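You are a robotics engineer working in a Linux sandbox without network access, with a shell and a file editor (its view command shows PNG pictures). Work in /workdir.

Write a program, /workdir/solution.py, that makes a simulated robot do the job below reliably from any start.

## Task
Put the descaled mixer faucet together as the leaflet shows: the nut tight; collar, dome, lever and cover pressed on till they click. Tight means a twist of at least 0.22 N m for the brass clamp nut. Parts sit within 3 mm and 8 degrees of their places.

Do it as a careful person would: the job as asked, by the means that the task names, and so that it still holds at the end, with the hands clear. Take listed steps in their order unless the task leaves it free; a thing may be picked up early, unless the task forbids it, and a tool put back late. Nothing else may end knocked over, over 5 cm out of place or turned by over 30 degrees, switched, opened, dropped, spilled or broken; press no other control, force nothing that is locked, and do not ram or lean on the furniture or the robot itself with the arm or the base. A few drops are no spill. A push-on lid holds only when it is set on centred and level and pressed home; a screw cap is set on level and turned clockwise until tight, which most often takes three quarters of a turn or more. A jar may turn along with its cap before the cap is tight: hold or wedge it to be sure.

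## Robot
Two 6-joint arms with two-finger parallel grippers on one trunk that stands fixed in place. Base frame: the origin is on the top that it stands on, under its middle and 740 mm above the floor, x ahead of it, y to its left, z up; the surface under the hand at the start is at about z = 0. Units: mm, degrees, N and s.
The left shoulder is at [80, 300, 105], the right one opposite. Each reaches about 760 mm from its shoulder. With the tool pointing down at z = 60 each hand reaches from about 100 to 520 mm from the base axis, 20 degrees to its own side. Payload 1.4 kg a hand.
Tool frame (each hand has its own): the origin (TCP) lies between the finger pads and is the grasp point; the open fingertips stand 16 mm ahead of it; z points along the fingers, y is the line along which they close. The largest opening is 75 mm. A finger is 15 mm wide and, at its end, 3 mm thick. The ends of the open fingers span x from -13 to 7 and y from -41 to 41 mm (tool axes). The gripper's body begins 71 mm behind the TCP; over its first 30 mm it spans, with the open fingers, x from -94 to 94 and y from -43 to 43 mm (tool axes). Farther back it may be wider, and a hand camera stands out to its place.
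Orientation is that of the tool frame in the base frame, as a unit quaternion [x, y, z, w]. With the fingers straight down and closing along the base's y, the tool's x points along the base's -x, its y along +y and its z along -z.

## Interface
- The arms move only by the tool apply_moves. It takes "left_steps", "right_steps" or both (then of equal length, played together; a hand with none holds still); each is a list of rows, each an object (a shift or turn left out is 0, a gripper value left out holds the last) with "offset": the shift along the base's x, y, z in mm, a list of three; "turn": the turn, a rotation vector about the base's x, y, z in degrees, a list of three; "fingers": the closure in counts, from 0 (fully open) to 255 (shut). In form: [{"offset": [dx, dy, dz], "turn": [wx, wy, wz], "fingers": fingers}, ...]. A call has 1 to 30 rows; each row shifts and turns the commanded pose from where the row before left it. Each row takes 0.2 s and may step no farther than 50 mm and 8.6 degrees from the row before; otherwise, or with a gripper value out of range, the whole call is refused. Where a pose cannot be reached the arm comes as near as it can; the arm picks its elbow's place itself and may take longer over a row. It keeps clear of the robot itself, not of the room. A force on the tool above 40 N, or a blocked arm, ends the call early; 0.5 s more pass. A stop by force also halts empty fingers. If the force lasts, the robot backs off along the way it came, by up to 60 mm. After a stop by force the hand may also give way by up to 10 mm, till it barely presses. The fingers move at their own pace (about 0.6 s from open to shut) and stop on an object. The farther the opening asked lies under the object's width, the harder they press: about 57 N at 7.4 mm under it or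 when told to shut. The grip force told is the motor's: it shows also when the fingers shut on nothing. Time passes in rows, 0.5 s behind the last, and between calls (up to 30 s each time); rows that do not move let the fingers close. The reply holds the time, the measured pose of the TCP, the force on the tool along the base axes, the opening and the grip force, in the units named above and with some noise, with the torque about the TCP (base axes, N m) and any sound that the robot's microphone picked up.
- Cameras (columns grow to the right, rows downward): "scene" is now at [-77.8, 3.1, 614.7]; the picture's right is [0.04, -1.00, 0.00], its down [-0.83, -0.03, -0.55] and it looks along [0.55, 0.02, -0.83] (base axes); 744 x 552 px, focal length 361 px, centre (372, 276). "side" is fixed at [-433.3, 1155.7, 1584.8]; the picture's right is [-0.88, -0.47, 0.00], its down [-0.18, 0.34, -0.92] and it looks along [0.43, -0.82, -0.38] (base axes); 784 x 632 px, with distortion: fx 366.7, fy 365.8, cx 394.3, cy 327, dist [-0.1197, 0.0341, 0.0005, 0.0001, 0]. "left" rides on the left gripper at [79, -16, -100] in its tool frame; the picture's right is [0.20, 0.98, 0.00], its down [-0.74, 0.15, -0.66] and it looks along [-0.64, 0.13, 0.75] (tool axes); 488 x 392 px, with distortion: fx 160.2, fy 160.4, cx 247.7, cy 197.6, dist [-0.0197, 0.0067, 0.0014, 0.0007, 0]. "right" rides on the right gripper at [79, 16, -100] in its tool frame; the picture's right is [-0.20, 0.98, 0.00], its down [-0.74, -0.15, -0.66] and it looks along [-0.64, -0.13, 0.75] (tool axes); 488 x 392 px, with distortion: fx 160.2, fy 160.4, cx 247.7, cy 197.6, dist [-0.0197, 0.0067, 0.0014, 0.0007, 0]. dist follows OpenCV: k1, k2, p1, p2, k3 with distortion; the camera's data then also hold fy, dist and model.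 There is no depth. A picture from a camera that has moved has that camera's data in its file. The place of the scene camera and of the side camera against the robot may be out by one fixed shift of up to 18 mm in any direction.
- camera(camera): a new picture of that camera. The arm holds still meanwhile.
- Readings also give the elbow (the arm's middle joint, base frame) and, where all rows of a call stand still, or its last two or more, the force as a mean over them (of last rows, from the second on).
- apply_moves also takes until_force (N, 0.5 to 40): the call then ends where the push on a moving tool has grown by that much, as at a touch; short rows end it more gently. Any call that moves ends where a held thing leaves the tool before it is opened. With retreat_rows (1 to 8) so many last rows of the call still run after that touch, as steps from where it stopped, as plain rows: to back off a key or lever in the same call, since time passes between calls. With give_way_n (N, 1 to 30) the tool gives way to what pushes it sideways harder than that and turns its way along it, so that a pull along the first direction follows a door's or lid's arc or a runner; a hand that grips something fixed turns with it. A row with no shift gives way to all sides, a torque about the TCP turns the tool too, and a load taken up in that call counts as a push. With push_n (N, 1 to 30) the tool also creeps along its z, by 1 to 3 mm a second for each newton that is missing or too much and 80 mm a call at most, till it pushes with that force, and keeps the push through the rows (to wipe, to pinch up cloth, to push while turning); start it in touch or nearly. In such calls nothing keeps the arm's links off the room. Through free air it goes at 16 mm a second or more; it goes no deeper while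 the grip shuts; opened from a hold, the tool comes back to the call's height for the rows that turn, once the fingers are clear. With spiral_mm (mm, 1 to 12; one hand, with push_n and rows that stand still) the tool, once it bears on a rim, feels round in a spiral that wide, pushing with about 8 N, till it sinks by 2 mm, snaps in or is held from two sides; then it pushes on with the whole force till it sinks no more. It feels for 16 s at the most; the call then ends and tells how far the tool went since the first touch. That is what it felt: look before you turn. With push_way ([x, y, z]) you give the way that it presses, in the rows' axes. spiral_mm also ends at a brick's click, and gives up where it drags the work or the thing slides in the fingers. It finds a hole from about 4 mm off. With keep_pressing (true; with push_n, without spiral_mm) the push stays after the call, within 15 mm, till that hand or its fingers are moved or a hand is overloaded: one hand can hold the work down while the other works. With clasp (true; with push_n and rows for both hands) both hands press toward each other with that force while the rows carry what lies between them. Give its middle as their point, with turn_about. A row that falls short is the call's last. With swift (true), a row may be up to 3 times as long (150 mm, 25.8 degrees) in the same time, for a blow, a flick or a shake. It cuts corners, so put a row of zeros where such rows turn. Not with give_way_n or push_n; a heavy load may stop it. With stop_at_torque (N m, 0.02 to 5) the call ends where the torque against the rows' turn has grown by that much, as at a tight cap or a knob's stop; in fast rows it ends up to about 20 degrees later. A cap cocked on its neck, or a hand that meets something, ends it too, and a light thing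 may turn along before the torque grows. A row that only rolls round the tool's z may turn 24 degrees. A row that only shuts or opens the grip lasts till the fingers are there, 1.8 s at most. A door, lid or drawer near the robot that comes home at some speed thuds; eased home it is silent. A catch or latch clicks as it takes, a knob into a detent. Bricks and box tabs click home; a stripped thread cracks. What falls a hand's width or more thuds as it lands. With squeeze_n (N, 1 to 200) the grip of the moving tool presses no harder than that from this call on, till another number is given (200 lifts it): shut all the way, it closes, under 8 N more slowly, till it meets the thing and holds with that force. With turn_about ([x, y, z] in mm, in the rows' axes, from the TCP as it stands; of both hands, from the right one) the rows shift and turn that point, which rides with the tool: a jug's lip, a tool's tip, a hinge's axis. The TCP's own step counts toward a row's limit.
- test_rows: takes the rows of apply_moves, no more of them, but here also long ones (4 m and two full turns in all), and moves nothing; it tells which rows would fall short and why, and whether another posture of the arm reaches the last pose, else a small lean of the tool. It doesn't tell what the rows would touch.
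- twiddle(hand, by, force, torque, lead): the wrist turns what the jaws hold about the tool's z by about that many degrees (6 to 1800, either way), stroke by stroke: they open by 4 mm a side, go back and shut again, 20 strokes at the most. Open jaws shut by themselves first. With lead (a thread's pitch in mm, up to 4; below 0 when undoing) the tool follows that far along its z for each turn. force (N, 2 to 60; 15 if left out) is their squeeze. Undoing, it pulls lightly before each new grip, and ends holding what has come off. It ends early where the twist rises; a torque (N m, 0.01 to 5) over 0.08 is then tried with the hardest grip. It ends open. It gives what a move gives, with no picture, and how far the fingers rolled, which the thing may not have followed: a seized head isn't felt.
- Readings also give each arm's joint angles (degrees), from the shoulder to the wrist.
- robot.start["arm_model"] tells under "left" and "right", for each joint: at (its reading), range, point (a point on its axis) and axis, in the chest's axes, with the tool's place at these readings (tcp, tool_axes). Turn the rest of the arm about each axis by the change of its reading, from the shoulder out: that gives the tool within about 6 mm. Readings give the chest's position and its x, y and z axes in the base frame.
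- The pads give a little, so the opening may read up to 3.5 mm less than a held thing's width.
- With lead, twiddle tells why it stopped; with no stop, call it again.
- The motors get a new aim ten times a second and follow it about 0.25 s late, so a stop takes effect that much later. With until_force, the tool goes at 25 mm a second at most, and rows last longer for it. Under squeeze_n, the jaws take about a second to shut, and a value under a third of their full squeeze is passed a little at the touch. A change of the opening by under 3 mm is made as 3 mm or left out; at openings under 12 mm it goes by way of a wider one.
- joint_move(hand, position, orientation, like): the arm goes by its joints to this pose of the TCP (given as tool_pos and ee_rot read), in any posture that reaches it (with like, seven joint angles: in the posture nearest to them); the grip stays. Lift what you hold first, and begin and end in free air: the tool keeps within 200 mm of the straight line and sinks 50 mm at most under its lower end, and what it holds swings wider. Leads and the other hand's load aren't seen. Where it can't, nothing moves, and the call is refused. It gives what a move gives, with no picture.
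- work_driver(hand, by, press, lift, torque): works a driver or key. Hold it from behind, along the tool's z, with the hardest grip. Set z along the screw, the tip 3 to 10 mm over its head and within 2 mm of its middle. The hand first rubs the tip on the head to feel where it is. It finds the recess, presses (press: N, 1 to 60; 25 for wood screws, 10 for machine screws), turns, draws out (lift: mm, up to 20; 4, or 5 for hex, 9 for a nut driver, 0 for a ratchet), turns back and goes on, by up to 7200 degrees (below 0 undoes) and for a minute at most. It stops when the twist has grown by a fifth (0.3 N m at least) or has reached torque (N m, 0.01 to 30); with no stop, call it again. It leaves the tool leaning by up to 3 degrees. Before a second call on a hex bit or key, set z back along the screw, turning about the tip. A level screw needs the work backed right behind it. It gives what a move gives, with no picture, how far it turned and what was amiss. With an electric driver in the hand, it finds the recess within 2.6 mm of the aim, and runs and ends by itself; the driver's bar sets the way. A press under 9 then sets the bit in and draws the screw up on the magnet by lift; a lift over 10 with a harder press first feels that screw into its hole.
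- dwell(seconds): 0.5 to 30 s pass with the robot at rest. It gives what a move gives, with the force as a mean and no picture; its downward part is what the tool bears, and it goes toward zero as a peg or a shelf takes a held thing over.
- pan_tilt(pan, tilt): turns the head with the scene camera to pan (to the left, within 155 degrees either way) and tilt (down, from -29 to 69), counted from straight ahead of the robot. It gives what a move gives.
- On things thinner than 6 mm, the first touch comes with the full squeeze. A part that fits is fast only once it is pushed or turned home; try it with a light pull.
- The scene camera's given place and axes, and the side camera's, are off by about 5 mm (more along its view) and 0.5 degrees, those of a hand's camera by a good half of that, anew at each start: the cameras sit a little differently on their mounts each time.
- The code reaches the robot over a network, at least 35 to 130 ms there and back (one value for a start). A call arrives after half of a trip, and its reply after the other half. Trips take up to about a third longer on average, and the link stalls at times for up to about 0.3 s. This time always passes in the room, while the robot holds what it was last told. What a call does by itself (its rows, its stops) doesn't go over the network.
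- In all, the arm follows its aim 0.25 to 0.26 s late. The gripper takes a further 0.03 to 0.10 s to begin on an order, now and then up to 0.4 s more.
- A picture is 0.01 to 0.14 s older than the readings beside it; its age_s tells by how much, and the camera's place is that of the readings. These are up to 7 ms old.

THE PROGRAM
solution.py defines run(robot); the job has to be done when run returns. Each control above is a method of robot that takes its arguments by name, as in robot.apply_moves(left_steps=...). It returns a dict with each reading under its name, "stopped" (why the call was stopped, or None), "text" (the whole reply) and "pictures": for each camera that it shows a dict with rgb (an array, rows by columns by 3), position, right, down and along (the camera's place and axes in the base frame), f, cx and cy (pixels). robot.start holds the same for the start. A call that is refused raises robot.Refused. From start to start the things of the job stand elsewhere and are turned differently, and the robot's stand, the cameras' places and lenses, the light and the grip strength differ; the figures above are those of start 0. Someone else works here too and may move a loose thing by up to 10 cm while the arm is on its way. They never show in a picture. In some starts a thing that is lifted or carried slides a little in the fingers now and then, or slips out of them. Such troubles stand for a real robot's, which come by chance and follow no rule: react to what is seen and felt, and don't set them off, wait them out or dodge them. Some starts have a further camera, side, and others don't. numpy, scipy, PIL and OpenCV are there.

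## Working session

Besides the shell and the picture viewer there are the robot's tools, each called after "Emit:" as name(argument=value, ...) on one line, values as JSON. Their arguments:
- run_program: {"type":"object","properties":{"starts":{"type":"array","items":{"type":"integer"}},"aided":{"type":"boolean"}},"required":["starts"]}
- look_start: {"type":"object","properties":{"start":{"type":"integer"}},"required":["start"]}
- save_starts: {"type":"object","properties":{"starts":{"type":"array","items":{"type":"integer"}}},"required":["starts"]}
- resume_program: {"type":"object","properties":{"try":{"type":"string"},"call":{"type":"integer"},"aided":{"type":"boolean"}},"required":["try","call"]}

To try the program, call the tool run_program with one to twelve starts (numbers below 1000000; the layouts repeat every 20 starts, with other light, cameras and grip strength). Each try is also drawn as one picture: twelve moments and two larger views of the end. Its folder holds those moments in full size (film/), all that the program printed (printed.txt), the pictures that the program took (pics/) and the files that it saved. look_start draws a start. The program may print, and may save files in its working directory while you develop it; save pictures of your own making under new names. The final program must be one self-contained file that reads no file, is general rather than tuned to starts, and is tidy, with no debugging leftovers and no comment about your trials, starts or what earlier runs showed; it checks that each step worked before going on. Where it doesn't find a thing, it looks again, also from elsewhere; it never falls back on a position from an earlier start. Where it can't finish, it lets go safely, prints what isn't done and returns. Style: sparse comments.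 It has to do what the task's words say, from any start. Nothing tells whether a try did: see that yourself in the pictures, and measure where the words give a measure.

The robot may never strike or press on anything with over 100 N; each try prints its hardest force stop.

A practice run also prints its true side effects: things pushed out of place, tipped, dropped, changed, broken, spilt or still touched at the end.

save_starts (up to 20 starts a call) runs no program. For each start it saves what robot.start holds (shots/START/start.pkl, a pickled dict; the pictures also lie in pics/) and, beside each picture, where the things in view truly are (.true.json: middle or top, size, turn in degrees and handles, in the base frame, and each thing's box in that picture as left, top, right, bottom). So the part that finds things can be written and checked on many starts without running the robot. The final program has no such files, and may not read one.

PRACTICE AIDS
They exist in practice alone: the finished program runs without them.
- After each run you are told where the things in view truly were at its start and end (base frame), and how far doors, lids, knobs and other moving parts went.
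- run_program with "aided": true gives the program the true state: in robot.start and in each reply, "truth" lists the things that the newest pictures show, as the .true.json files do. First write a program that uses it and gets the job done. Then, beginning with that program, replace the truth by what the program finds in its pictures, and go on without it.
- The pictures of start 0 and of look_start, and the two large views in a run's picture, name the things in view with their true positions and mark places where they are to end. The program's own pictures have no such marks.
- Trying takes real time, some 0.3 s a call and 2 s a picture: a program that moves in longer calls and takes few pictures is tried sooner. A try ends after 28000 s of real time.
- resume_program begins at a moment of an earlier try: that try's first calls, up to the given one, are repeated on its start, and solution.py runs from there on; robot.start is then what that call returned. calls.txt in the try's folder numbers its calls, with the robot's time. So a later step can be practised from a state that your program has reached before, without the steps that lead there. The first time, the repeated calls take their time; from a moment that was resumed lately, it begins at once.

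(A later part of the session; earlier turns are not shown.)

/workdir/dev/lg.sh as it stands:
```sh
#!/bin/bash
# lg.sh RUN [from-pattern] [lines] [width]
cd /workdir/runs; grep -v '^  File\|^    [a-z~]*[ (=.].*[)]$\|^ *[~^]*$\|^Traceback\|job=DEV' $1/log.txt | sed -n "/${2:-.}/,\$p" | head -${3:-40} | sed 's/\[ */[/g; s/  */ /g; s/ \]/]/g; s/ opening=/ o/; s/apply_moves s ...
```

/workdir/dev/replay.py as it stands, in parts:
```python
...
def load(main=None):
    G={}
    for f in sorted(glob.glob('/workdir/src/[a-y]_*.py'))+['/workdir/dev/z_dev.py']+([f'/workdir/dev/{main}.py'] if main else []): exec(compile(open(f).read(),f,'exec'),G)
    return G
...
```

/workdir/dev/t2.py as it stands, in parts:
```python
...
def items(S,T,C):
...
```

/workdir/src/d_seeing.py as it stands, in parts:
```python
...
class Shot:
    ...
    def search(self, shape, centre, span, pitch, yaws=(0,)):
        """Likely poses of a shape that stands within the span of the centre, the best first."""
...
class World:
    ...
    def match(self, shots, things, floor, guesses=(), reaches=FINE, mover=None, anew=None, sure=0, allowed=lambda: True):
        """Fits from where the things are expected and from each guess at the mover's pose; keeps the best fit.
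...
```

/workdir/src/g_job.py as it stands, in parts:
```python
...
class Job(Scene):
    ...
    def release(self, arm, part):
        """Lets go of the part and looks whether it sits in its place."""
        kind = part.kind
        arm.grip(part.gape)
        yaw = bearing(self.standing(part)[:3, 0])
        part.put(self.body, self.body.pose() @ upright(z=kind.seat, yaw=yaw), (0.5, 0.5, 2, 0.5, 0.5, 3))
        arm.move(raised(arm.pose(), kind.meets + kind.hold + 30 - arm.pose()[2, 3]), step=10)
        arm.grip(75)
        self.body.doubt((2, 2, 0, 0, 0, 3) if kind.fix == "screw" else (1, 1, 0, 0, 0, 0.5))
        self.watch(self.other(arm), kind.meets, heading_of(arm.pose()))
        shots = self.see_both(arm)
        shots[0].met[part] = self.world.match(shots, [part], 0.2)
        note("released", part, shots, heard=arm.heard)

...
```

```bash
cd /workdir; f(){ dev/lg.sh $1 . 900 125 | grep -B$3 -m1 "BLOCKED $2" | grep -v "CHECK\|BLOCKED"; echo; }; f 026_start2 WR 3; f 026_start6 WR 3; f 026_start1 coll 3; f 026_start3 dome 3; f 026_start6 dome 3; cat > dev/moved.py <<'E'
"""moved.py RUN...: things whose true place jumped while no hand was within 60 mm."""
import sys,pickle,numpy as np
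for run in sys.argv[1:]:
    st,calls=pickle.load(open(f'/workdir/runs/{run}/calls.pkl','rb')); last={}; near={}; out=[]
    for k,(n,kw,r) in enumerate([('s',{},st)]+calls):
        for key,c in last.items():
            for s in ('left','right'):
                if s+'_tool_pos' in r and np.linalg.norm(np.array(r[s+'_tool_pos'])-c[0])<50+35*('spout' in key[0] or 'lever' in key[0]): near[key]=1
        for t in r.get('truth') or []:
            c=np.array(t['centre']); keys=[q for q in last if q[0]==t['name']]
            key=min(keys,key=lambda q:np.linalg.norm(last[q][0]-c)) if keys else None
            if key is None or 'ring' in t['name'] and len(keys)<2 and np.linalg.norm(last[key][0]-c)>110: key=(t['name'],len(keys))
            elif np.linalg.norm(last[key][0]-c)>(12 if 'body' not in key[0] and 'tray' not in key[0] else 5) and not near.get(key) and c[2]<85 and 'label' not in key[0] and abs(c[2]-last[key][0][2])<12: out.append(f"{t['name'].split()[-1]}@{k}{(c-last[key][0]).astype(int)}y{t['yaw']-last[key][1]:.0f}t{t['tilt']}")
            last[key]=(c,t['yaw']); near[key]=0
    print(run,*out[:6])
E
python dev/moved.py $(cd runs; ls -d 026_*) | sed 's/  */ /g'
```

```text
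[59] align WR on [-0.3 -1.1 168.] t0.0 y39.9 p[1 0 0][0 1 0] T[-1 -2 167] t1 y35 b.81 WR.66 b.76 #13
[70] depth WR on [-0.8 -1.5 158.5] t0.2 y39.8 p[0 0 0][0 1 0] T[0 -2 157] t2 y35 b.75 WR.66 #14 o53.4
[72] depth WR on [-2.2 -0.9 156.9] t9.7 y40.1 p[-1 0 -2][1 11 0] T[-2 -2 148] t14 y34 b.67 WR.67 #15 o53.4

[62] align WR on [1.7 -0.4 169.1] t0.1 y30.4 p[-1 0 0][0 0 0] T[2 -1 169] t1 y34 b.72 WR.60 b.78 #13
[73] depth WR on [0.9 -0.7 158.] t0.2 y30.4 p[-1 0 0][0 1 0] T[1 -2 158] t1 y34 b.71 WR.72 #14 o52.8
[75] depth WR on [-1.5 -1.7 154.5] t8.3 y30.2 p[-2 0 1][1 9 -1] T[0 -1 150] t7 y34 b.63 WR.73 #15 o52.8

[262] align coll on [1.4 -0. 176.1] t0.5 y31.5 p[0 0 0][0 0 0] T[1 0 175] t1 y37 b.62 WR.60 coll.53 b.76 WR.71 #46
[268] align coll on [1.2 -1.7 167.2] t0.1 y32.4 p[0 0 0][0 0 0] T[1 -2 167] t0 y38 b.61 WR.63 coll.56 b.69 WR.67 #47
[277] depth coll on [-6.3 -2.8 158.6] t2.3 y32.5 p[0 0 0][0 1 0] T[-6 -3 159] t1 y38 b.61 WR.64 coll.56 #48 o54.7

[491] align dome on [-0.1 -4. 212.3] t0.5 y-30.6 p[-1 0 0][0 1 0] T[1 -3 211] t2 y-27 b.00 dome.52 b.61 nut.53 #81
[497] align dome on [1.2 1.3 169.1] t1.4 y-30.6 p[-1 0 0][0 2 0] T[2 2 168] t0 y-27 b.53 nut.48 dome.54 b.53 nut.57 #82
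[508] depth dome on [-0.4 1.4 169.4] t2.0 y-30.8 p[-1 0 0][0 2 0] T[3 3 167] t4 y-28 b.00 dome.60 #83 o54.7

[534] align dome on [5.6 3.3 209.8] t0.1 y-35.2 p[1 0 0][0 2 0] T[6 4 209] t2 y-34 b.61 nut.59 dome.55 b.52 nut.57 #84
[540] align dome on [-2.4 -0.8 177.4] t0.3 y-34.8 p[1 0 0][0 2 0] T[-2 -1 176] t2 y-34 b.64 nut.59 dome.62 b.55 nut.61 #85
[548] depth dome on [-4.6 3.7 169.6] t2.7 y-35.2 p[1 0 0][0 2 0] T[-3 3 168] t5 y-34 b.61 nut.60 dome.65 #86 o54.8

026_start0 body@615[ -80 -301 0]y2t0 tray@615[ 2 -230 0]y30t0 body@618[-7 1 0]y-2t0 nut@618[-12 18 -6]y310t165 tray@698[-2 -7 0]y-2t0
026_start1
026_start108
026_start109
026_start110
026_start119
026_start2
026_start3 dome@468[-26 71 0]y2t0
026_start4 spout@242[14 -4 -9]y3t8
026_start5 body@5[ 66 -32 0]y-1t0
026_start6
026_start7
```

```bash
cd /workdir; cat > dev/stat.py <<'E'
"""stat.py PREFIX: met values per tag and part; in-hand shifts."""
import sys,re,glob,collections,numpy as np
M=collections.defaultdict(list); sl=[]
for f in sorted(sum((glob.glob(f'/workdir/runs/{p}*/log.txt') for p in sys.argv[1:]),[])):
    run=f.split('/')[-2]; prev=None
    for l in open(f):
        m=re.match(r'\[(\d+)\] (approach|lifted|align|released) (\S+)',l)
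        if not m: continue
        n,tag,p=m.groups(); v=re.findall(r' '+p+r'([01]?\.\d\d)',l.split(' |')[1])
        if v: M[p,tag].append(float(v[-1]))
        q=re.search(r'palm \[(.*?)\]\[(.*?)\]',l)
        if q:
            x=np.array((q.group(1)+' '+q.group(2)).split(),float)
            if tag=='lifted': prev=0*x
            if prev is not None and (abs(x-prev)[:3].max()>=3 or abs(x-prev)[3:].max()>=4): sl.append(f"{run[4:].replace('start','s')}@{n} {tag[:2]} {p}{(x-prev).astype(int)}".replace('  ',' '))
            prev=x
for p in dict.fromkeys(k[0] for k in M): print(p,*[f"{t[:4]}:"+'/'.join(f'{x:.2f}'[1:] for x in np.percentile(M[p,t],[0,10,50])) for t in('approach','lifted','align','released') if M[p,t]])
print('; '.join(sl))
E
mv dev/stat.py dev/stats.py; python dev/stats.py 026_
```

```text
WR appr:.60/.65/.73 lift:.51/.55/.66 alig:.50/.58/.64 rele:.28/.62/.74
BR appr:.71/.82/.87 lift:.74/.87/.90 alig:.72/.75/.81 rele:.00/.00/.29
spou appr:.00/.35/.53 lift:.00/.36/.50 alig:.00/.30/.38 rele:.28/.39/.52
coll appr:.00/.33/.46 lift:.56/.57/.61 alig:.49/.50/.56 rele:.46/.49/.56
cart appr:.52/.54/.62 lift:.53/.56/.61 alig:.38/.42/.57 rele:.42/.44/.49
nut appr:.00/.00/.73 lift:.30/.32/.77 alig:.35/.43/.61 rele:.71/.72/.76
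dome appr:.36/.45/.48 lift:.58/.59/.67 alig:.50/.52/.59 rele:.53/.54/.56
leve appr:.00/.37/.51 lift:.00/.37/.48 alig:.36/.40/.56 rele:.55/.55/.56
cove appr:.76/.79/.85 lift:.39/.43/.59 alig:.85/.86/.91 rele:.70/.71/.76
s0@502 al nut[ 1 0 -6 2 8 -1]; s0@526 al nut[ 2 0 -2 1 14 -1]; s0@546 al nut[ 0  1 -3  1 -13 -1]; s0@576 al nut[ -1  0  2  0 -23 -2]; s0@590 al nut[-3 0 1 0 21 2]; s0@596 al nut[ 2 0 -6 0 -3 0]; s0@674 li nut[ 4 0 2 -4 21 3]; s1@178 li BR[3 0 0 0 0 0]; s108@228 al leve[0 0 0 2 0 6]; s109@336 al leve[ 0 0 -1 1 -4 1]; s109@539 li cove[-3 0 -1 0 0 0]; s109@637 al cove[0 0 0 1 5 0]; s119@210 al leve[-1 1 2 7 -1 10]; s119@297 li leve[ 1 0 0 0 -4 0]; s2@75 al WR[-2 0 -1 1 10 0]; s2@678 al cart[ 0 0 0 -1 21 -3]; s2@908 al leve[ 2 0 -3 3 0 6]; s3@774 al leve[ -3  0 -2  3 -11  0]; s4@184 li spou[ -6  0  2  2 -22 -2]; s4@212 li spou[ -3  0 -3 -1 -10 -1]; s4@237 li spou[ 2  0 -7  1 -17  1]; s4@266 li spou[ -4  0 -3  1 -15  2]; s5@261 li spou[ 2 0 0 1 -5 0]; s5@334 al spou[ -1  1 -1  5 -12 -1]; s5@512 al spou[-1 0 1 4 -5 2]; s5@551 li BR[ 0 0 1 -5 0 2]; s5@592 al WR[ 1 0 5 1 -2 0]; s6@78 al WR[ 0 0 -2 1 10 -1]; s6@203 li BR[ 0 0 1 -4 -1 1]; s7@135 al spou[-1 0 1 0 -8 0]; s7@525 al leve[-1 0 1 1 -4 0]
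```

```bash
cd /workdir; dev/lg.sh 026_start4 "162. SETB" 22 140 | grep -v "OOR\|plan"; grep -h "released BR" runs/026_start[0-7]/log.txt | sed 's/  */ /g; s/\[ /[/g; s/released BR on//; s/ y[-0-9.]* / /g' | cut -c1-110; python - <<'E'
import pickle
for s in range(8):
    st,calls=pickle.load(open(f'/workdir/runs/026_start{s}/calls.pkl','rb'))
    print(s,max(r.get('left_grasp_force',0) for n,k,r in calls),max(r.get('right_grasp_force',0) for n,k,r in calls),end='; ')
E
```

```text
[162] SETBACK the left hand met something
 stops so far: 1
 stops so far: 1
 stops so far: 1
 stops so far: 1
 stops so far: 1
 stops so far: 1
 stops so far: 1
[173] approach spou at [452.9 294.1 4.2] t0.0 y168.8 T[434 303 -25] t12 y170 | oran.73 spou.43 #29
 stops so far: 1
 stops so far: 1
 stops so far: 1
[177] approach spou at [444.8 296. 4.1] t0.1 y169.0 T[434 303 -25] t12 y170 | oran.68 spou.35 #30
 stops so far: 1
 stops so far: 1
 stops so far: 1
 stops so far: 1
 stops so far: 1
[182] gripped spou at [444.8 296. 4.1] t0.1 y169.0 o54.0
 stops so far: 1
[184] lifted spou at [451.1 291.6 59.4] t21.2 y171.5 p[-6 0 2][2 -22 -2] T[430 303 -7] t25 y171 | spou.51 #31 o53.8
[112]  [0. -0. 80.3] t0.0 TRUE [1 0 143] t19 | body.56 BR.00 | body.70 #20 heard=0
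[200]  [-0.5 -0. 126.8] t0.1 TRUE [0 0 144] t17 | body.56 spou.62 BR.30 | body.65 spou.66 #33 heard=0
[116]  [-0. -1.2 83.1] t0.2 TRUE [1 -1 145] t13 | body.52 BR.30 | body.71 #22 heard=0
[203]  [-0.1 -0.2 125.2] t0.1 TRUE [1 -1 142] t16 | body.54 spou.54 BR.28 | body.60 spou.52 #35 heard=0
[137]  [-0. -0. 80.3] t0.0 TRUE [0 -1 143] t16 | body.55 BR.00 | body.63 #26 heard=0
[222]  [-0.1 0.2 125.5] t0.1 TRUE [0 0 144] t12 | body.57 spou.65 BR.32 | body.57 spou.43 #39 heard=0
[117]  [-0.4 -0.2 80.8] t0.0 TRUE [0 0 80] t0 | body.61 WR.49 BR.80 | body.69 #24 heard=0
[203]  [-0.1 -0.4 126.4] t0.1 TRUE [0 0 125] t2 | body.59 spou.56 BR.72 | body.65 spou.45 #37 heard=0
[109]  [0.1 -1.8 83.5] t0.2 TRUE [2 -2 140] t28 | body.55 WR.51 BR.31 | body.74 WR.79 #20 heard=0
[117]  [0. -0. 80.3] t0.0 TRUE [1 -1 138] t23 | body.57 WR.51 BR.00 | body.71 WR.75 #23 heard=0
[575]  [0. 0. 125.3] t0.0 TRUE [0 0 143] t17 | body.55 spou.44 BR.00 | body.67 #97 heard=0
[140]  [0. 0. 80.3] t0.0 TRUE [1 -2 142] t25 | body.53 BR.00 | body.69 #27 heard=0
[228]  [0. 0. 125.3] t0.0 TRUE [0 -2 140] t21 | body.00 BR.00 | body.63 spou.57 #40 heard=0
[109]  [-0.3 -1. 83.4] t0.3 TRUE [1 -1 143] t20 | body.58 BR.29 | body.66 #21 heard=0
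[195]  [0. -0.4 125.9] t0.0 TRUE [1 -1 142] t20 | body.54 spou.56 BR.31 | body.65 spou.53 #34 heard=0
0 57.3 57.5; 1 51.7 51.8; 2 53.6 53.7; 3 60.0 59.5; 4 50.2 16.5; 5 58.6 58.5; 6 57.4 57.6; 7 53.5 53.5; 
```

```bash
cd /workdir; ls; wc -l src/*.py dev/*.py; cat build.sh
```

```text
__pycache__
build.sh
dev
old
pics
runs
shots
solution.py
src
start0
    79 src/a_geometry.py
   152 src/b_shapes.py
    91 src/c_parts.py
   238 src/d_seeing.py
   248 src/e_arm.py
   167 src/f_scene.py
   361 src/g_job.py
    24 dev/at.py
   172 dev/core.py
    12 dev/dbg1.py
    11 dev/dbg2.py
    25 dev/lab.py
    15 dev/main1.py
    11 dev/main2.py
    14 dev/main23.py
    19 dev/main24.py
     2 dev/main3.py
     3 dev/main4.py
   129 dev/motion.py
    15 dev/moved.py
    65 dev/off.py
    17 dev/ov.py
    28 dev/replay.py
    11 dev/show.py
    18 dev/stats.py
    31 dev/t10.py
     8 dev/t11.py
    11 dev/t12.py
    13 dev/t13.py
    19 dev/t14.py
     3 dev/t15.py
    12 dev/t16.py
    11 dev/t17.py
    34 dev/t2.py
    31 dev/t6.py
    26 dev/t7.py
    61 dev/t8.py
     5 dev/t9.py
    15 dev/v.py
    81 dev/z_dev.py
  2288 total
#!/bin/bash
cd /workdir; cat src/[a-y]_*.py dev/z_dev.py dev/${1:-main1}.py > solution.py; python -m py_compile solution.py
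```

```bash
cd /workdir; cat src/a_geometry.py src/b_shapes.py src/c_parts.py
```

```text
"""Assembles the mixer faucet with two arms, guided by the hand cameras.

One Kalman filter holds the poses of all parts and the errors of both arms. Each picture
updates it by fitting the outlines of the parts. Units: mm, degrees, N.
"""
import re
from collections import namedtuple
from contextlib import suppress

import cv2
import numpy as np
from scipy.linalg import block_diag
from scipy.spatial import ConvexHull
from scipy.spatial.transform import Rotation

UP = np.array([0.0, 0.0, 1.0])


class Setback(Exception):
    """A step did not work out."""


# ---------------------------------------------------------------- geometry

def unit(v):
    return v / np.maximum(np.linalg.norm(v, axis=-1, keepdims=True), 1e-9)


def rot(degrees):
    return cv2.Rodrigues(np.radians(np.asarray(degrees, float)))[0]


def rotvec(R):
    return np.degrees(Rotation.from_matrix(R).as_rotvec())


def frame(p=(0, 0, 0), R=np.eye(3)):
    T = np.eye(4)
    T[:3, :3], T[:3, 3] = R, p
    return T


def upright(x=0, y=0, z=0, yaw=0):
    return frame([x, y, z], rot([0, 0, yaw]))


def leaning(p, heading, lean):
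    """Tool pose at p with the fingers down, leaning toward the heading."""
    return frame(p, rot([0, 0, heading]) @ rot([0, -lean, 0]) @ np.diag([-1.0, 1.0, -1.0]))


def nudge(x):
    return frame(x[:3], rot(x[3:6]))


def inverse(T):
    return frame(-T[:3, :3].T @ T[:3, 3], T[:3, :3].T)


def carry(T, points):
    return np.asarray(points, float) @ T[:3, :3].T + T[:3, 3]


def wrap(angle):
    return (angle + 180) % 360 - 180


def bearing(v):
    return np.degrees(np.arctan2(v[1], v[0]))


def tilt(T):
    return np.degrees(np.arccos(np.clip(T[2, 2], -1, 1)))


def apart(A, B):
    return np.linalg.norm(A[:3, 3] - B[:3, 3]), np.linalg.norm(rotvec(A[:3, :3] @ B[:3, :3].T))


# ---------------------------------------------------------------- shapes

# Colour weights under which a thing is brighter than what lies around it.
ANY = (0, 0, 0)
PALE = (-0.2, 0, 1.0)
DARK = (-0.5, -0.5, 0)
GREY = (-0.8, 0, 1.0)
BLUE = (-0.6, 0, 0.6)
RED = (0.7, -0.9, -0.3)
BRASS = (0.5, 0, -1.3)
BRONZE = (0.7, -0.9, -0.9)
YELLOW = (-0.9, 1.9, -1.0)
ORANGE = (1.3, -1.9, 0)


def edge_set(points, tangents, outward, look):
    return np.hstack([np.broadcast_to(a, points.shape) for a in (points, tangents, outward, look)])


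def segment(a, b, outward, look, spacing=2.5):
    a, b = np.asarray(a, float), np.asarray(b, float)
    count = max(1, round(np.linalg.norm(b - a) / spacing))
    return edge_set(a + (np.arange(count)[:, None] + 0.5) / count * (b - a), unit(b - a), outward, look)


NO_EDGES = np.zeros((0, 12))


def edges_of(shape, eye):
    """A shape is a list of pieces. Each shows edges to an eye; the solid ones also hide and hold points."""
    return np.vstack([np.pad(piece.edges(eye), ((0, 0), (0, 1)), constant_values=k) for k, piece in enumerate(shape)])


class Line:
    solid = False

    def __init__(self, a, b, outward, look, spacing=2.5):
        self.set = segment(a, b, outward, look, spacing)

    def edges(self, eye):
        return self.set


class Rim:
    """A level circle. A negative radius marks the edge of a hole."""
    solid = False

    def __init__(self, r, z, look, arc="all", at=(0, 0)):
        a = np.linspace(0, 2 * np.pi, int(np.clip(2.2 * abs(r), 10, 56)), endpoint=False)
        self.r, self.arc, self.radial = abs(r), arc, np.stack([np.cos(a), np.sin(a), 0 * a], 1)
        self.set = edge_set(abs(r) * self.radial + [*at, z], np.cross(UP, self.radial), np.sign(r) * self.radial, look)

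    def edges(self, eye):
        near = self.radial[:, :2] @ eye[:2] > self.r
        return self.set if self.arc == "all" else self.set[near == (self.arc == "near")]


class Tube:
    """An upright tube that may taper to r_top; with a look, its two flanks count as edges."""
    solid = True

    def __init__(self, bore, r, z0, z1, look=None, r_top=None):
        self.bore, self.r, self.z0, self.z1, self.look, self.r_top = bore, r, z0, z1, look, r_top or r

    def edges(self, eye):
        slope = (self.r_top - self.r) / (self.z1 - self.z0)
        cosine = (self.r + slope * (eye[2] - self.z0)) / max(np.linalg.norm(eye[:2]), 1e-6)
        if self.look is None or abs(cosine) >= 1:
            return NO_EDGES
        angles = np.arctan2(eye[1], eye[0]) + np.arccos(cosine) * np.array([1, -1])
        radials = np.stack([np.cos(angles), np.sin(angles), 0 * angles], 1)
        return np.vstack([segment(self.r * e + self.z0 * UP, self.r_top * e + self.z1 * UP, e, self.look) for e in radials])

    def hides(self, eye, points):
        d = points - eye
        levels = (np.array([[self.z0 + 0.3], [self.z1 - 0.3]]) - eye[2]) / (d[:, 2] + 1e-9)
        first, last = np.maximum(levels.min(0), 0), np.minimum(levels.max(0), 1)
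        slope = (self.r_top - self.r) / (self.z1 - self.z0)
        t = first + np.linspace(0, 1, 9)[:, None] * (last - first)
        nearest = np.clip(-(d[:, :2] @ eye[:2]) / ((d[:, :2] ** 2).sum(1) + 1e-9), first, np.maximum(first, last))
        along = eye + np.vstack([t, nearest])[..., None] * d
        r = np.hypot(along[..., 0], along[..., 1])
        within = (r < self.r + slope * (along[..., 2] - self.z0) - 0.3).any(0)
        return (first < last) & within & (r.max(0) > self.bore + 0.3 * np.sign(self.bore))

    def holds(self, points, margin):
        level = (points[:, 2] > self.z0 - margin) & (points[:, 2] < self.z1 + margin)
        return level & (np.hypot(points[:, 0], points[:, 1]) < max(self.r, self.r_top) + margin)


class Hull:
    """A convex solid; with a look, its silhouette above the level floor counts as edges."""
    solid = True

    def __init__(self, corners, look=None, spacing=2.5, floor=-np.inf, swell=-0.3):
        hull = ConvexHull(corners)
        self.corners, self.planes, self.swell, self.sets = hull.points, hull.equations, swell, []
        for face, others in enumerate(hull.neighbors):
            for k, other in enumerate(others):
                a, b = hull.points[np.delete(hull.simplices[face], k)]
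                normals = self.planes[[face, other], :3]
                if look is not None and face < other and normals[0] @ normals[1] < 0.9999 and max(a[2], b[2]) > floor:
                    self.sets.append((face, other, segment(a, b, unit(normals.sum(0)), look, spacing)))

    def edges(self, eye):
        seen = self.planes @ [*eye, 1] > 0
        return np.vstack([NO_EDGES] + [edges for a, b, edges in self.sets if seen[a] != seen[b]])

    def hides(self, eye, points):
        height = self.planes @ [*eye, 1] - self.swell
        rate = (points - eye) @ self.planes[:, :3].T + 1e-12
        t = -height / rate
        return np.where(rate < 0, t, 0).max(1).clip(0) < np.where(rate > 0, t, 1).min(1).clip(max=1)

    def holds(self, points, margin):
        return (points @ self.planes[:, :3].T + self.planes[:, 3] < margin).all(1)


def box(x0, x1, y0, y1, z0, z1):
    return [(x, y, z) for x in (x0, x1) for y in (y0, y1) for z in (z0, z1)]


def bevelled(x0, x1, y0, y1, z0, z1, bevel):
    inward = bevel * np.array([1, -1])
    return [corner for k in range(3) for corner in box(*np.ravel([[x0, x1], [y0, y1], [z0, z1]] + np.outer(np.arange(3) != k, inward)))]


def rounded(width, depth, radius, z0, z1):
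    a = np.radians(np.arange(4)[:, None] * 90 + [0, 30, 60, 90])
    centres = np.array([[1, 1], [-1, 1], [-1, -1], [1, -1]]) * [width / 2 - radius, depth / 2 - radius]
    outline = (centres[:, None] + radius * np.stack([np.cos(a), np.sin(a)], -1)).reshape(-1, 2)
    return [(x, y, z) for x, y in outline for z in (z0, z1)]


def pipe(start, end, r, look=None):
    """A round bar between two points (x, z)."""
    ends = np.array([[x, 0.0, z] for x, z in (start, end)])
    a = np.linspace(0, 2 * np.pi, 16, endpoint=False)[:, None]
    ring = r * (np.cos(a) * np.cross(unit(ends[1] - ends[0]), [0, 1, 0]) + np.sin(a) * [0, 1, 0])
    return Hull((ends[:, None] + ring).reshape(-1, 3), look, 4)


def lattice(x0, x1, y0, y1, z0, z1, pitch=14):
    spans = [np.linspace(a, b, int(np.ceil(abs(b - a) / pitch)) + 1) for a, b in ((x0, x1), (y0, y1), (z0, z1))]
    return np.stack(np.meshgrid(*spans), -1).reshape(-1, 3)


def annulus(bore, r, height, look):
    return [Rim(r, height, look, "far"), Rim(r, 0, look, "near"), Rim(-bore, height, look, "near"),
            Rim(-bore, 0, look, "far"), Tube(bore, r, 0, height, look)]


# ---------------------------------------------------------------- the faucet
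# Each part's frame lies at the middle of its foot, with x toward its slot, rib, nozzle or handle.
# The level faces of chrome look grey on a tray; elsewhere they may mirror anything.

POST_TOP = 159.0


def body_shape(_=None):
    slot = [Line((19.9, s * 5.1, 127), (19.9, s * 5.1, 157), (0, -s, 0), (0.6, 0.4, 0)) for s in (1, -1)]
    return slot + [Hull(box(-70, 70, -100, 100, 35, 52.2), GREY, 7, floor=40), Hull(box(-68, 68, -98, 98, 0, 35)),
                   Tube(0, 27.9, 52, 76), Rim(27.9, 75.7, ANY), Tube(0, 20.5, 76, 125, BRASS),
                   Tube(18, 20.5, 125, 158.5, BRASS), Rim(20.2, 158.7, BRASS, "far"), Rim(-18, 159, ANY)]


def glide_shape(level=ANY):
    return annulus(22.1, 26.5, 5, PALE if level == GREY else ANY)


def seal_shape(_=None):
    return annulus(22.1, 26.5, 5, DARK)


def spout_shape(level=ANY):
    return [Tube(21.5, 26.5, 2, 39.7, ANY), Rim(26.5, 39.6, level), Rim(-21.3, 39.6, level), Rim(26.5, 2, ANY, "near"),
            pipe((26, 22), (44, 22), 10, ANY), pipe((44, 22), (128, 52), 10, ANY), pipe((128, 52), (158, 62), 11),
            pipe((156, 32), (156, 64), 12)]


def collar_shape(level=ANY):
    return [Tube(21.5, 27.5, 0, 12, ANY), Rim(27.5, 12, level), Rim(-21.2, 12, level), Rim(27.5, 0, ANY, "near")]


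def cartridge_shape(_=None):
    return [Tube(0, 17.3, 0, 7.7), Tube(0, 17.3, 7.7, 37, BLUE), Rim(17.3, 7.7, BLUE, "near"), Rim(17.3, 0, PALE, "near"),
            Rim(17.1, 36.9, BLUE, "far"), Tube(0, 12.3, 37, 50.2, BLUE), Rim(12.1, 50.1, BLUE, "far"),
            Hull(box(-4.2, 4.2, -4.2, 4.2, 50, 72.8), (-0.2, 0, 0.7), floor=51), Hull(box(16.8, 20.4, -4.4, 4.4, 2, 36), RED)]


def nut_shape(_=None):
    return [Tube(13.2, 24, 0, 19.4, BRONZE), Rim(24, 0, BRONZE, "near"), Rim(23.8, 19.4, BRONZE, "far"),
            Tube(13.2, 18, 19.4, 28), Rim(-13.2, 28.1, ANY)]


def dome_shape(level=ANY):
    return [Tube(18, 27.5, 0, 21, ANY), Tube(18, 27.7, 21, 33.8, ANY, 21.2), Rim(21.2, 33.8, level, "far"),
            Rim(-18, 34, level), Rim(27.6, 21, level, "near"), Rim(27.5, 0, ANY, "near")]


def lever_shape(level=ANY):
    return [Tube(0, 19, 0, 23.2, ANY), Tube(0, 19, 23.2, 26.2, None, 16), Rim(16, 26.2, level, "far"), Rim(19, 0, ANY, "near"),
            Rim(19, 23.2, level, "near"), Tube(0, 3.8, 26.2, 32, DARK), Hull(bevelled(17, 85, -7.9, 7.9, 16, 25.9, 1.6), level),
            Rim(2.5, 26.1, RED, at=(26, -3.6)), Rim(2.5, 26.1, BLUE, at=(26, 3.6))]


def cover_shape(_=None):
    return [Tube(0, 10.9, 0, 9.8, DARK), Rim(10.8, 9.8, DARK, "far"), Rim(10.9, 0, DARK, "near")]


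def tray_shape(look):
    return [Hull(rounded(270, 240, 18, 10.9, 11), look, 9, swell=-1)]


# shows: the least share of its outline that counts as seen; lies: height of its foot on the tray;
# width, hold, aside: where the pads take it; squeeze: how hard;
# meets, seat: height of its foot where it first meets the faucet and where it ends;
# turn: its direction from the faucet's front, if that matters; fix: how it is made fast.
Kind = namedtuple("Kind", "name shape tray shows lies width hold aside squeeze hover meets seat turn entry fix")
STEPS = [
    Kind("white glide ring", glide_shape, "yellow", 0.6, 12, 53, 2.5, 0, 8, 173, POST_TOP, 75.3, None, "plain", "slide"),
    Kind("black seal ring", seal_shape, "yellow", 0.6, 12, 4.8, 6, 24.3, 15, 173, POST_TOP, 80.3, None, "hook", "drop"),
    Kind("spout", spout_shape, "orange", 0.38, 4, 53, 19, 0, 200, 173, POST_TOP, 85.3, -55, "over", "rest"),
    Kind("black seal ring", seal_shape, "yellow", 0.6, 12, 4.8, 6, 24.3, 15, 173, POST_TOP, 125.3, None, "hook", "drop"),
    Kind("white glide ring", glide_shape, "yellow", 0.6, 12, 53, 2.5, 0, 8, 173, POST_TOP, 130.3, None, "plain", "slide"),
    Kind("collar", collar_shape, "yellow", 0.42, 4, 55, 10, 0, 200, 173, POST_TOP, 136, None, "over", "click"),
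    Kind("cartridge", cartridge_shape, "yellow", 0.42, 4, 24.6, 46.5, 0, 30, 173, POST_TOP, 127.7, 0, "into", "key"),
    Kind("nut", nut_shape, "yellow", 0.5, 4, 48, 13, 0, 200, 211, POST_TOP, 149, None, "plain", "screw"),
    Kind("dome", dome_shape, "orange", 0.38, 4, 55, 11.5, 0, 200, 211, 168.4, 148, None, "over", "click"),
    Kind("lever", lever_shape, "orange", 0.38, 4, 38, 11.5, 0, 200, 214, 200.3, 183, 0, "plain", "click"),
    Kind("cover", cover_shape, "orange", 0.6, 4, 22, 7.5, 0, 200, 230, 215, 209.2, None, "plain", "click"),
]

# Cross-sections of a finger in the tool frame: z, x from, x to, thickness.
FINGERTIP = [(14.5, -5.15, 5.7, 2.8), (-4, -20.9, 6.2, 5.85)]
FINGER = [(15.5, -4.5, 5.7, 2.5), (-4, -21, 6.2, 6), (-52, -60, 10, 25), (-71, -72, 12, 20)]
PAD = np.array([0.0, 0.0, 10.0])


def finger(sections, y, **options):
    return Hull([(x, y + np.sign(y) * d, z) for z, x0, x1, depth in sections for x in (x0, x1) for d in (0, depth)], **options)
```

```bash
cd /workdir; cat src/d_seeing.py
```

```text
# ---------------------------------------------------------------- seeing

OPPONENT = np.array([[0.33, 0.33, 0.33], [0.7, 0, -0.7], [-0.6, 1.2, -0.6]])
# How far beside an outline its edges are sought in each round, in pixels.
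FINE = (6, 4, 2.5, 2)
COARSE = (24, 12, 6, 3, 2)
# The share of an outline that meets edges by chance.
CHANCE = 0.25


class Thing:
    """A frame that hangs on a parent frame; six filter states tell how it may be off."""

    def __init__(self, world, name, shape=(), parent=None, T=np.eye(4), spread=(0, 0)):
        self.world, self.name, self.shape, self.parent, self.T = world, name, list(shape), parent, T
        self.states = world.enrol(self)
        self.present = True
        self.doubt(spread)

    def pose(self):
        return self.T if self.parent is None else self.parent.pose() @ self.T

    def own_twists(self):
        T = self.pose()
        turn = np.radians(T[:3, :3])
        return np.block([[T[:3, :3], np.cross(T[:3, 3], turn.T).T], [np.zeros((3, 3)), turn]])

    def twists(self):
        """How each state moves this frame: shift at the origin and turn, in the base axes."""
        twists = np.zeros((6, len(self.world.cov))) if self.parent is None else self.parent.twists()
        twists[:, self.states] = self.own_twists()
        return twists

    def correct(self, step):
        self.T = self.T @ nudge(step)

    def doubt(self, spread):
        spread = np.repeat(spread, 6 // len(spread))
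        self.world.cov[self.states, self.states] += np.diag(np.square(spread))

    def put(self, parent, pose, spread):
        self.parent, self.T, self.present = parent, pose if parent is None else inverse(parent.pose()) @ pose, True
        self.world.cov[self.states], self.world.cov[:, self.states] = 0, 0
        self.doubt(spread)

    def holds(self, points, margin):
        local = carry(inverse(self.pose()), points)
        return any(piece.solid and piece.holds(local, margin).any() for piece in self.shape)


def strength(fall, look):
    """How clearly a fall of colour across an edge suits the edge's look."""
    return np.where(look.any(-1), (fall * look).sum(-1), np.linalg.norm(fall @ OPPONENT.T, axis=-1))


def belief(g):
    g = np.maximum(g, 0) ** 2
    return g / (g + 0.08 ** 2)


class Shot:
    def __init__(self, picture, camera):
        self.camera, self.rgb, self.blurred = camera, picture["rgb"], {}
        self.f = np.array([picture["f"], picture.get("fy", picture["f"])])
        self.centre = np.array([picture["cx"], picture["cy"]]) - 0.5
        self.dist = np.array(picture.get("dist", [0] * 5), float)

    def project(self, points, camera):
        C = carry(inverse(camera), points)
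        depth = np.maximum(C[..., 2], 1e-3)
        a, b = C[..., 0] / depth, C[..., 1] / depth
        k1, k2, p1, p2 = self.dist[:4]
        r2 = np.minimum(a * a + b * b, 6.0)
        radial = 1 + r2 * (k1 + k2 * r2)
        u = a * radial + 2 * p1 * a * b + p2 * (r2 + 2 * a * a)
        v = b * radial + 2 * p2 * a * b + p1 * (r2 + 2 * b * b)
        return np.stack([u, v], -1) * self.f + self.centre

    def shows(self, uv, margin=3):
        return ((uv > margin) & (uv < np.array(self.rgb.shape[1::-1]) - 1 - margin)).all(-1)

    def sample(self, uv, scale):
        if scale not in self.blurred:
            self.blurred[scale] = cv2.GaussianBlur(self.rgb.astype(np.float32), (0, 0), 0.6 * scale)
        where = np.clip(uv, -9, 9999).astype(np.float32)
        return cv2.remap(self.blurred[scale], where, None, cv2.INTER_LINEAR, borderMode=cv2.BORDER_REPLICATE)

    def trace(self, shape, T, camera, blockers, margin=3):
        """The visible edges of a shape at T: points, pixels, outward normals in the picture, looks, pieces."""
        edges = edges_of(shape, carry(inverse(T), camera[:3, 3]))
        points = carry(T, edges[:, :3])
        keep = self.shows(self.project(points, camera), margin)
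        for pieces, back in blockers:
            eye, local = carry(back, camera[:3, 3]), carry(back, points)
            for piece in pieces:
                if piece.solid and keep.any():
                    keep[keep] = ~piece.hides(eye, local[keep])
        edges, points = edges[keep], points[keep]
        uv = self.project(points, camera)
        along, outward = (self.project(points + 0.3 * edges[:, k:k + 3] @ T[:3, :3].T, camera) - uv for k in (3, 6))
        normal = unit(along)[:, ::-1] * [1, -1]
        return points, uv, normal * np.where((outward * normal).sum(1) < 0, -1, 1)[:, None], edges[:, 9:12], edges[:, 12]

    def steps(self, uv, normal, look, reach):
        """The three strongest colour steps along each normal: offsets and weights."""
        scale = max(1, reach / 6)
        s = np.arange(-reach / scale - 1.5, reach / scale + 1.6, 0.5)
        tangent = normal[:, ::-1] * [1, -1]
        line = uv[:, None] + scale * s[:, None] * normal[:, None]
        colours = sum(self.sample(line + k * scale * tangent[:, None], scale) for k in (-1.2, 0, 1.2)) / 3
        g = strength((colours[:, :-3] - colours[:, 3:]) / (colours.mean((1, 2), keepdims=True) + 25), look[:, None])
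        before, at, after = g[:, :-2], g[:, 1:-1], g[:, 2:]
        peak = np.where((at > before) & (at >= after) & (at > 0), at, 0)
        offset = scale * (s[2:-3] + 0.25 + 0.25 * (before - after) / np.minimum(before - 2 * at + after, -1e-6))
        best = np.argsort(-peak, axis=1)[:, :3]
        peak = np.take_along_axis(peak, best, 1)
        return np.where(peak > 0, np.take_along_axis(offset, best, 1), 0), belief(peak)

    def scan(self, shape, T, camera, shifts, scale):
        """The best score of a shape's outline over these shifts from T, and the pose that has it."""
        points, _, normal, look, _ = self.trace(shape, T, camera, [(shape, inverse(T))], -60)
        if len(points) < 12:
            return 0, T
        uv = self.project(points + shifts[:, None], camera)
        inner, outer = (self.sample(uv + k * scale * normal, scale) for k in (-0.8, 0.8))
        met = belief(0.7 * strength((inner - outer) / ((inner + outer).mean(-1, keepdims=True) / 2 + 25), look))
        scores = ((met - CHANCE) * self.shows(uv)).sum(1)
        return scores.max(), frame(shifts[scores.argmax()]) @ T

    def search(self, shape, centre, span, pitch, yaws=(0,)):
        """Likely poses of a shape that stands within the span of the centre, the best first."""
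        camera, tile, found = self.camera.pose(), 7 * pitch, []
        shifts, span = lattice(-tile, tile, -tile, tile, 0, 0, pitch), max(span - tile, 0)
        for place in lattice(-span, span, -span, span, 0, 0, 2 * tile) + centre:
            if self.shows(self.project(place, camera), -40):
                found += [self.scan(shape, upright(*place, yaw), camera, shifts, max(1, pitch / 3)) for yaw in yaws]
        return [pose for score, pose in sorted(found, key=lambda entry: -entry[0]) if score > 2]

    def best_turn(self, shape, T):
        camera, shifts = self.camera.pose(), lattice(-2, 2, -2, 2, 0, 0, 2)
        turns = [self.scan(shape, T @ upright(yaw=yaw), camera, shifts, 1) for yaw in range(0, 360, 4)]
        return max(turns, key=lambda entry: entry[0])[1]


class World:
    SURPRISE = 40

    def __init__(self):
        self.things, self.cov = [], np.zeros((0, 0))

    def enrol(self, thing):
        self.things.append(thing)
        self.cov = np.pad(self.cov, (0, 6))
        return slice(len(self.cov) - 6, len(self.cov))

    def save(self):
        return self.cov.copy(), [(thing.parent, thing.T, thing.present) for thing in self.things]

    def restore(self, saved):
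        self.cov = saved[0].copy()
        for thing, state in zip(self.things, saved[1]):
            thing.parent, thing.T, thing.present = state

    def blockers(self, shot):
        return [(t.shape, inverse(t.pose())) for t in self.things if t.present and t.shape and t is not shot.camera]

    def measure(self, shots, things, reach):
        """Per thing in view: how the states move its edges, and where colour steps lie beside them."""
        for shot in shots:
            blockers, camera, sway = self.blockers(shot), shot.camera.pose(), shot.camera.twists()
            for thing in things:
                points, uv, normal, look, pieces = shot.trace(thing.shape, thing.pose(), camera, blockers)
                if len(points) >= 6:
                    pull = ((shot.project(points[:, None] + 0.1 * np.eye(3), camera) - uv[:, None]) * normal[:, None]).sum(2) / 0.1
                    rows = np.hstack([pull, np.cross(points, pull)]) @ (thing.twists() - sway)
                    # Blur swells or shrinks the whole outline, and each piece may differ a little from its model.
                    swell = (pieces[:, None] == np.unique(pieces)) * np.linalg.norm(pull, axis=1, keepdims=True)
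                    yield (rows, *shot.steps(uv, normal, look, reach), 0.25 * np.c_[np.ones(len(uv)), swell])

    def apply(self, step):
        for thing in self.things:
            if step[thing.states].any():
                thing.correct(step[thing.states])

    def fit(self, shots, things, reaches, start=0):
        """Updates the filter, beginning the start's step away from what it expects.

        Gives the share of the outlines that was met, their number of points, and how unlikely the change was.
        """
        n = len(self.cov)
        moved = np.zeros(n) + start
        self.apply(moved)
        for reach in reaches:
            found = list(self.measure(shots, things, reach))
            if not found:
                return 0, 0, 0
            rows, offsets, weights, swells = zip(*found)
            offsets, weights, swells = np.vstack(offsets), np.vstack(weights), block_diag(*swells)
            rows, prior = np.hstack([np.vstack(rows), swells]), block_diag(self.cov, np.eye(swells.shape[1]))
            used, past, step = rows.any(0), np.pad(moved, (0, swells.shape[1])), np.zeros(len(prior))
            H, P = rows[:, used], prior[np.ix_(used, used)]
            for width in np.geomspace(0.7 * reach, max(0.45, 0.2 * reach), 6):
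                share = weights * np.exp(-0.5 * ((offsets - (rows @ step)[:, None]) / width) ** 2)
                share /= (share.sum(1, keepdims=True) + 0.15) * max(width, 1.0) ** 2
                information = H.T @ (H * share.sum(1, keepdims=True))
                gain = np.linalg.inv(np.eye(len(P)) + information @ P)
                pull = gain @ (H.T @ (share * offsets).sum(1) + information @ past[used])
                step = prior[:, used] @ pull - past
            moved += step[:n]
            self.apply(step[:n])
        cov = (prior - prior[:, used] @ gain @ information @ prior[used])[:n, :n]
        self.cov = (cov + cov.T) / 2
        met = (weights * np.exp(-0.5 * ((offsets - (rows @ step)[:, None]) / 0.7) ** 2)).max(1)
        return met.sum() / max(len(met), 24), len(met), pull @ P @ pull

    def match(self, shots, things, floor, guesses=(), reaches=FINE, mover=None, anew=None, sure=0, allowed=lambda: True):
        """Fits from where the things are expected and from each guess at the mover's pose; keeps the best fit.

        With anew, its doubt, the mover may also have been moved there, if the share sure is met.
        Gives the share met, 0 if under the floor.
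        """
        before, mover = self.save(), mover or things[0]
        best, trials = (0, 0, before), [(guess, reaches, anew) for guess in guesses if anew]
        if mover.present:
            trials += [(mover.pose(), reaches if reaches != COARSE else FINE, None)] + [(guess, reaches, None) for guess in guesses if apart(guess, mover.pose())[0] < 60]
        for guess, rounds, doubt in trials:
            if doubt:
                mover.put(mover.parent, guess, doubt)
            start, shift = np.zeros(len(self.cov)), inverse(mover.pose()) @ guess
            start[mover.states] = np.r_[shift[:3, 3], rotvec(shift[:3, :3])]
            met, points, surprise = self.fit(shots, things, rounds, start)
            evidence = points * (met - CHANCE - (self.SURPRISE if doubt else surprise) / 400)
            if met >= (sure if doubt else floor) and surprise < self.SURPRISE and evidence > best[0] and allowed():
                best = (evidence, met, self.save())
            self.restore(before)
        self.restore(best[2])
        return best[1]
```

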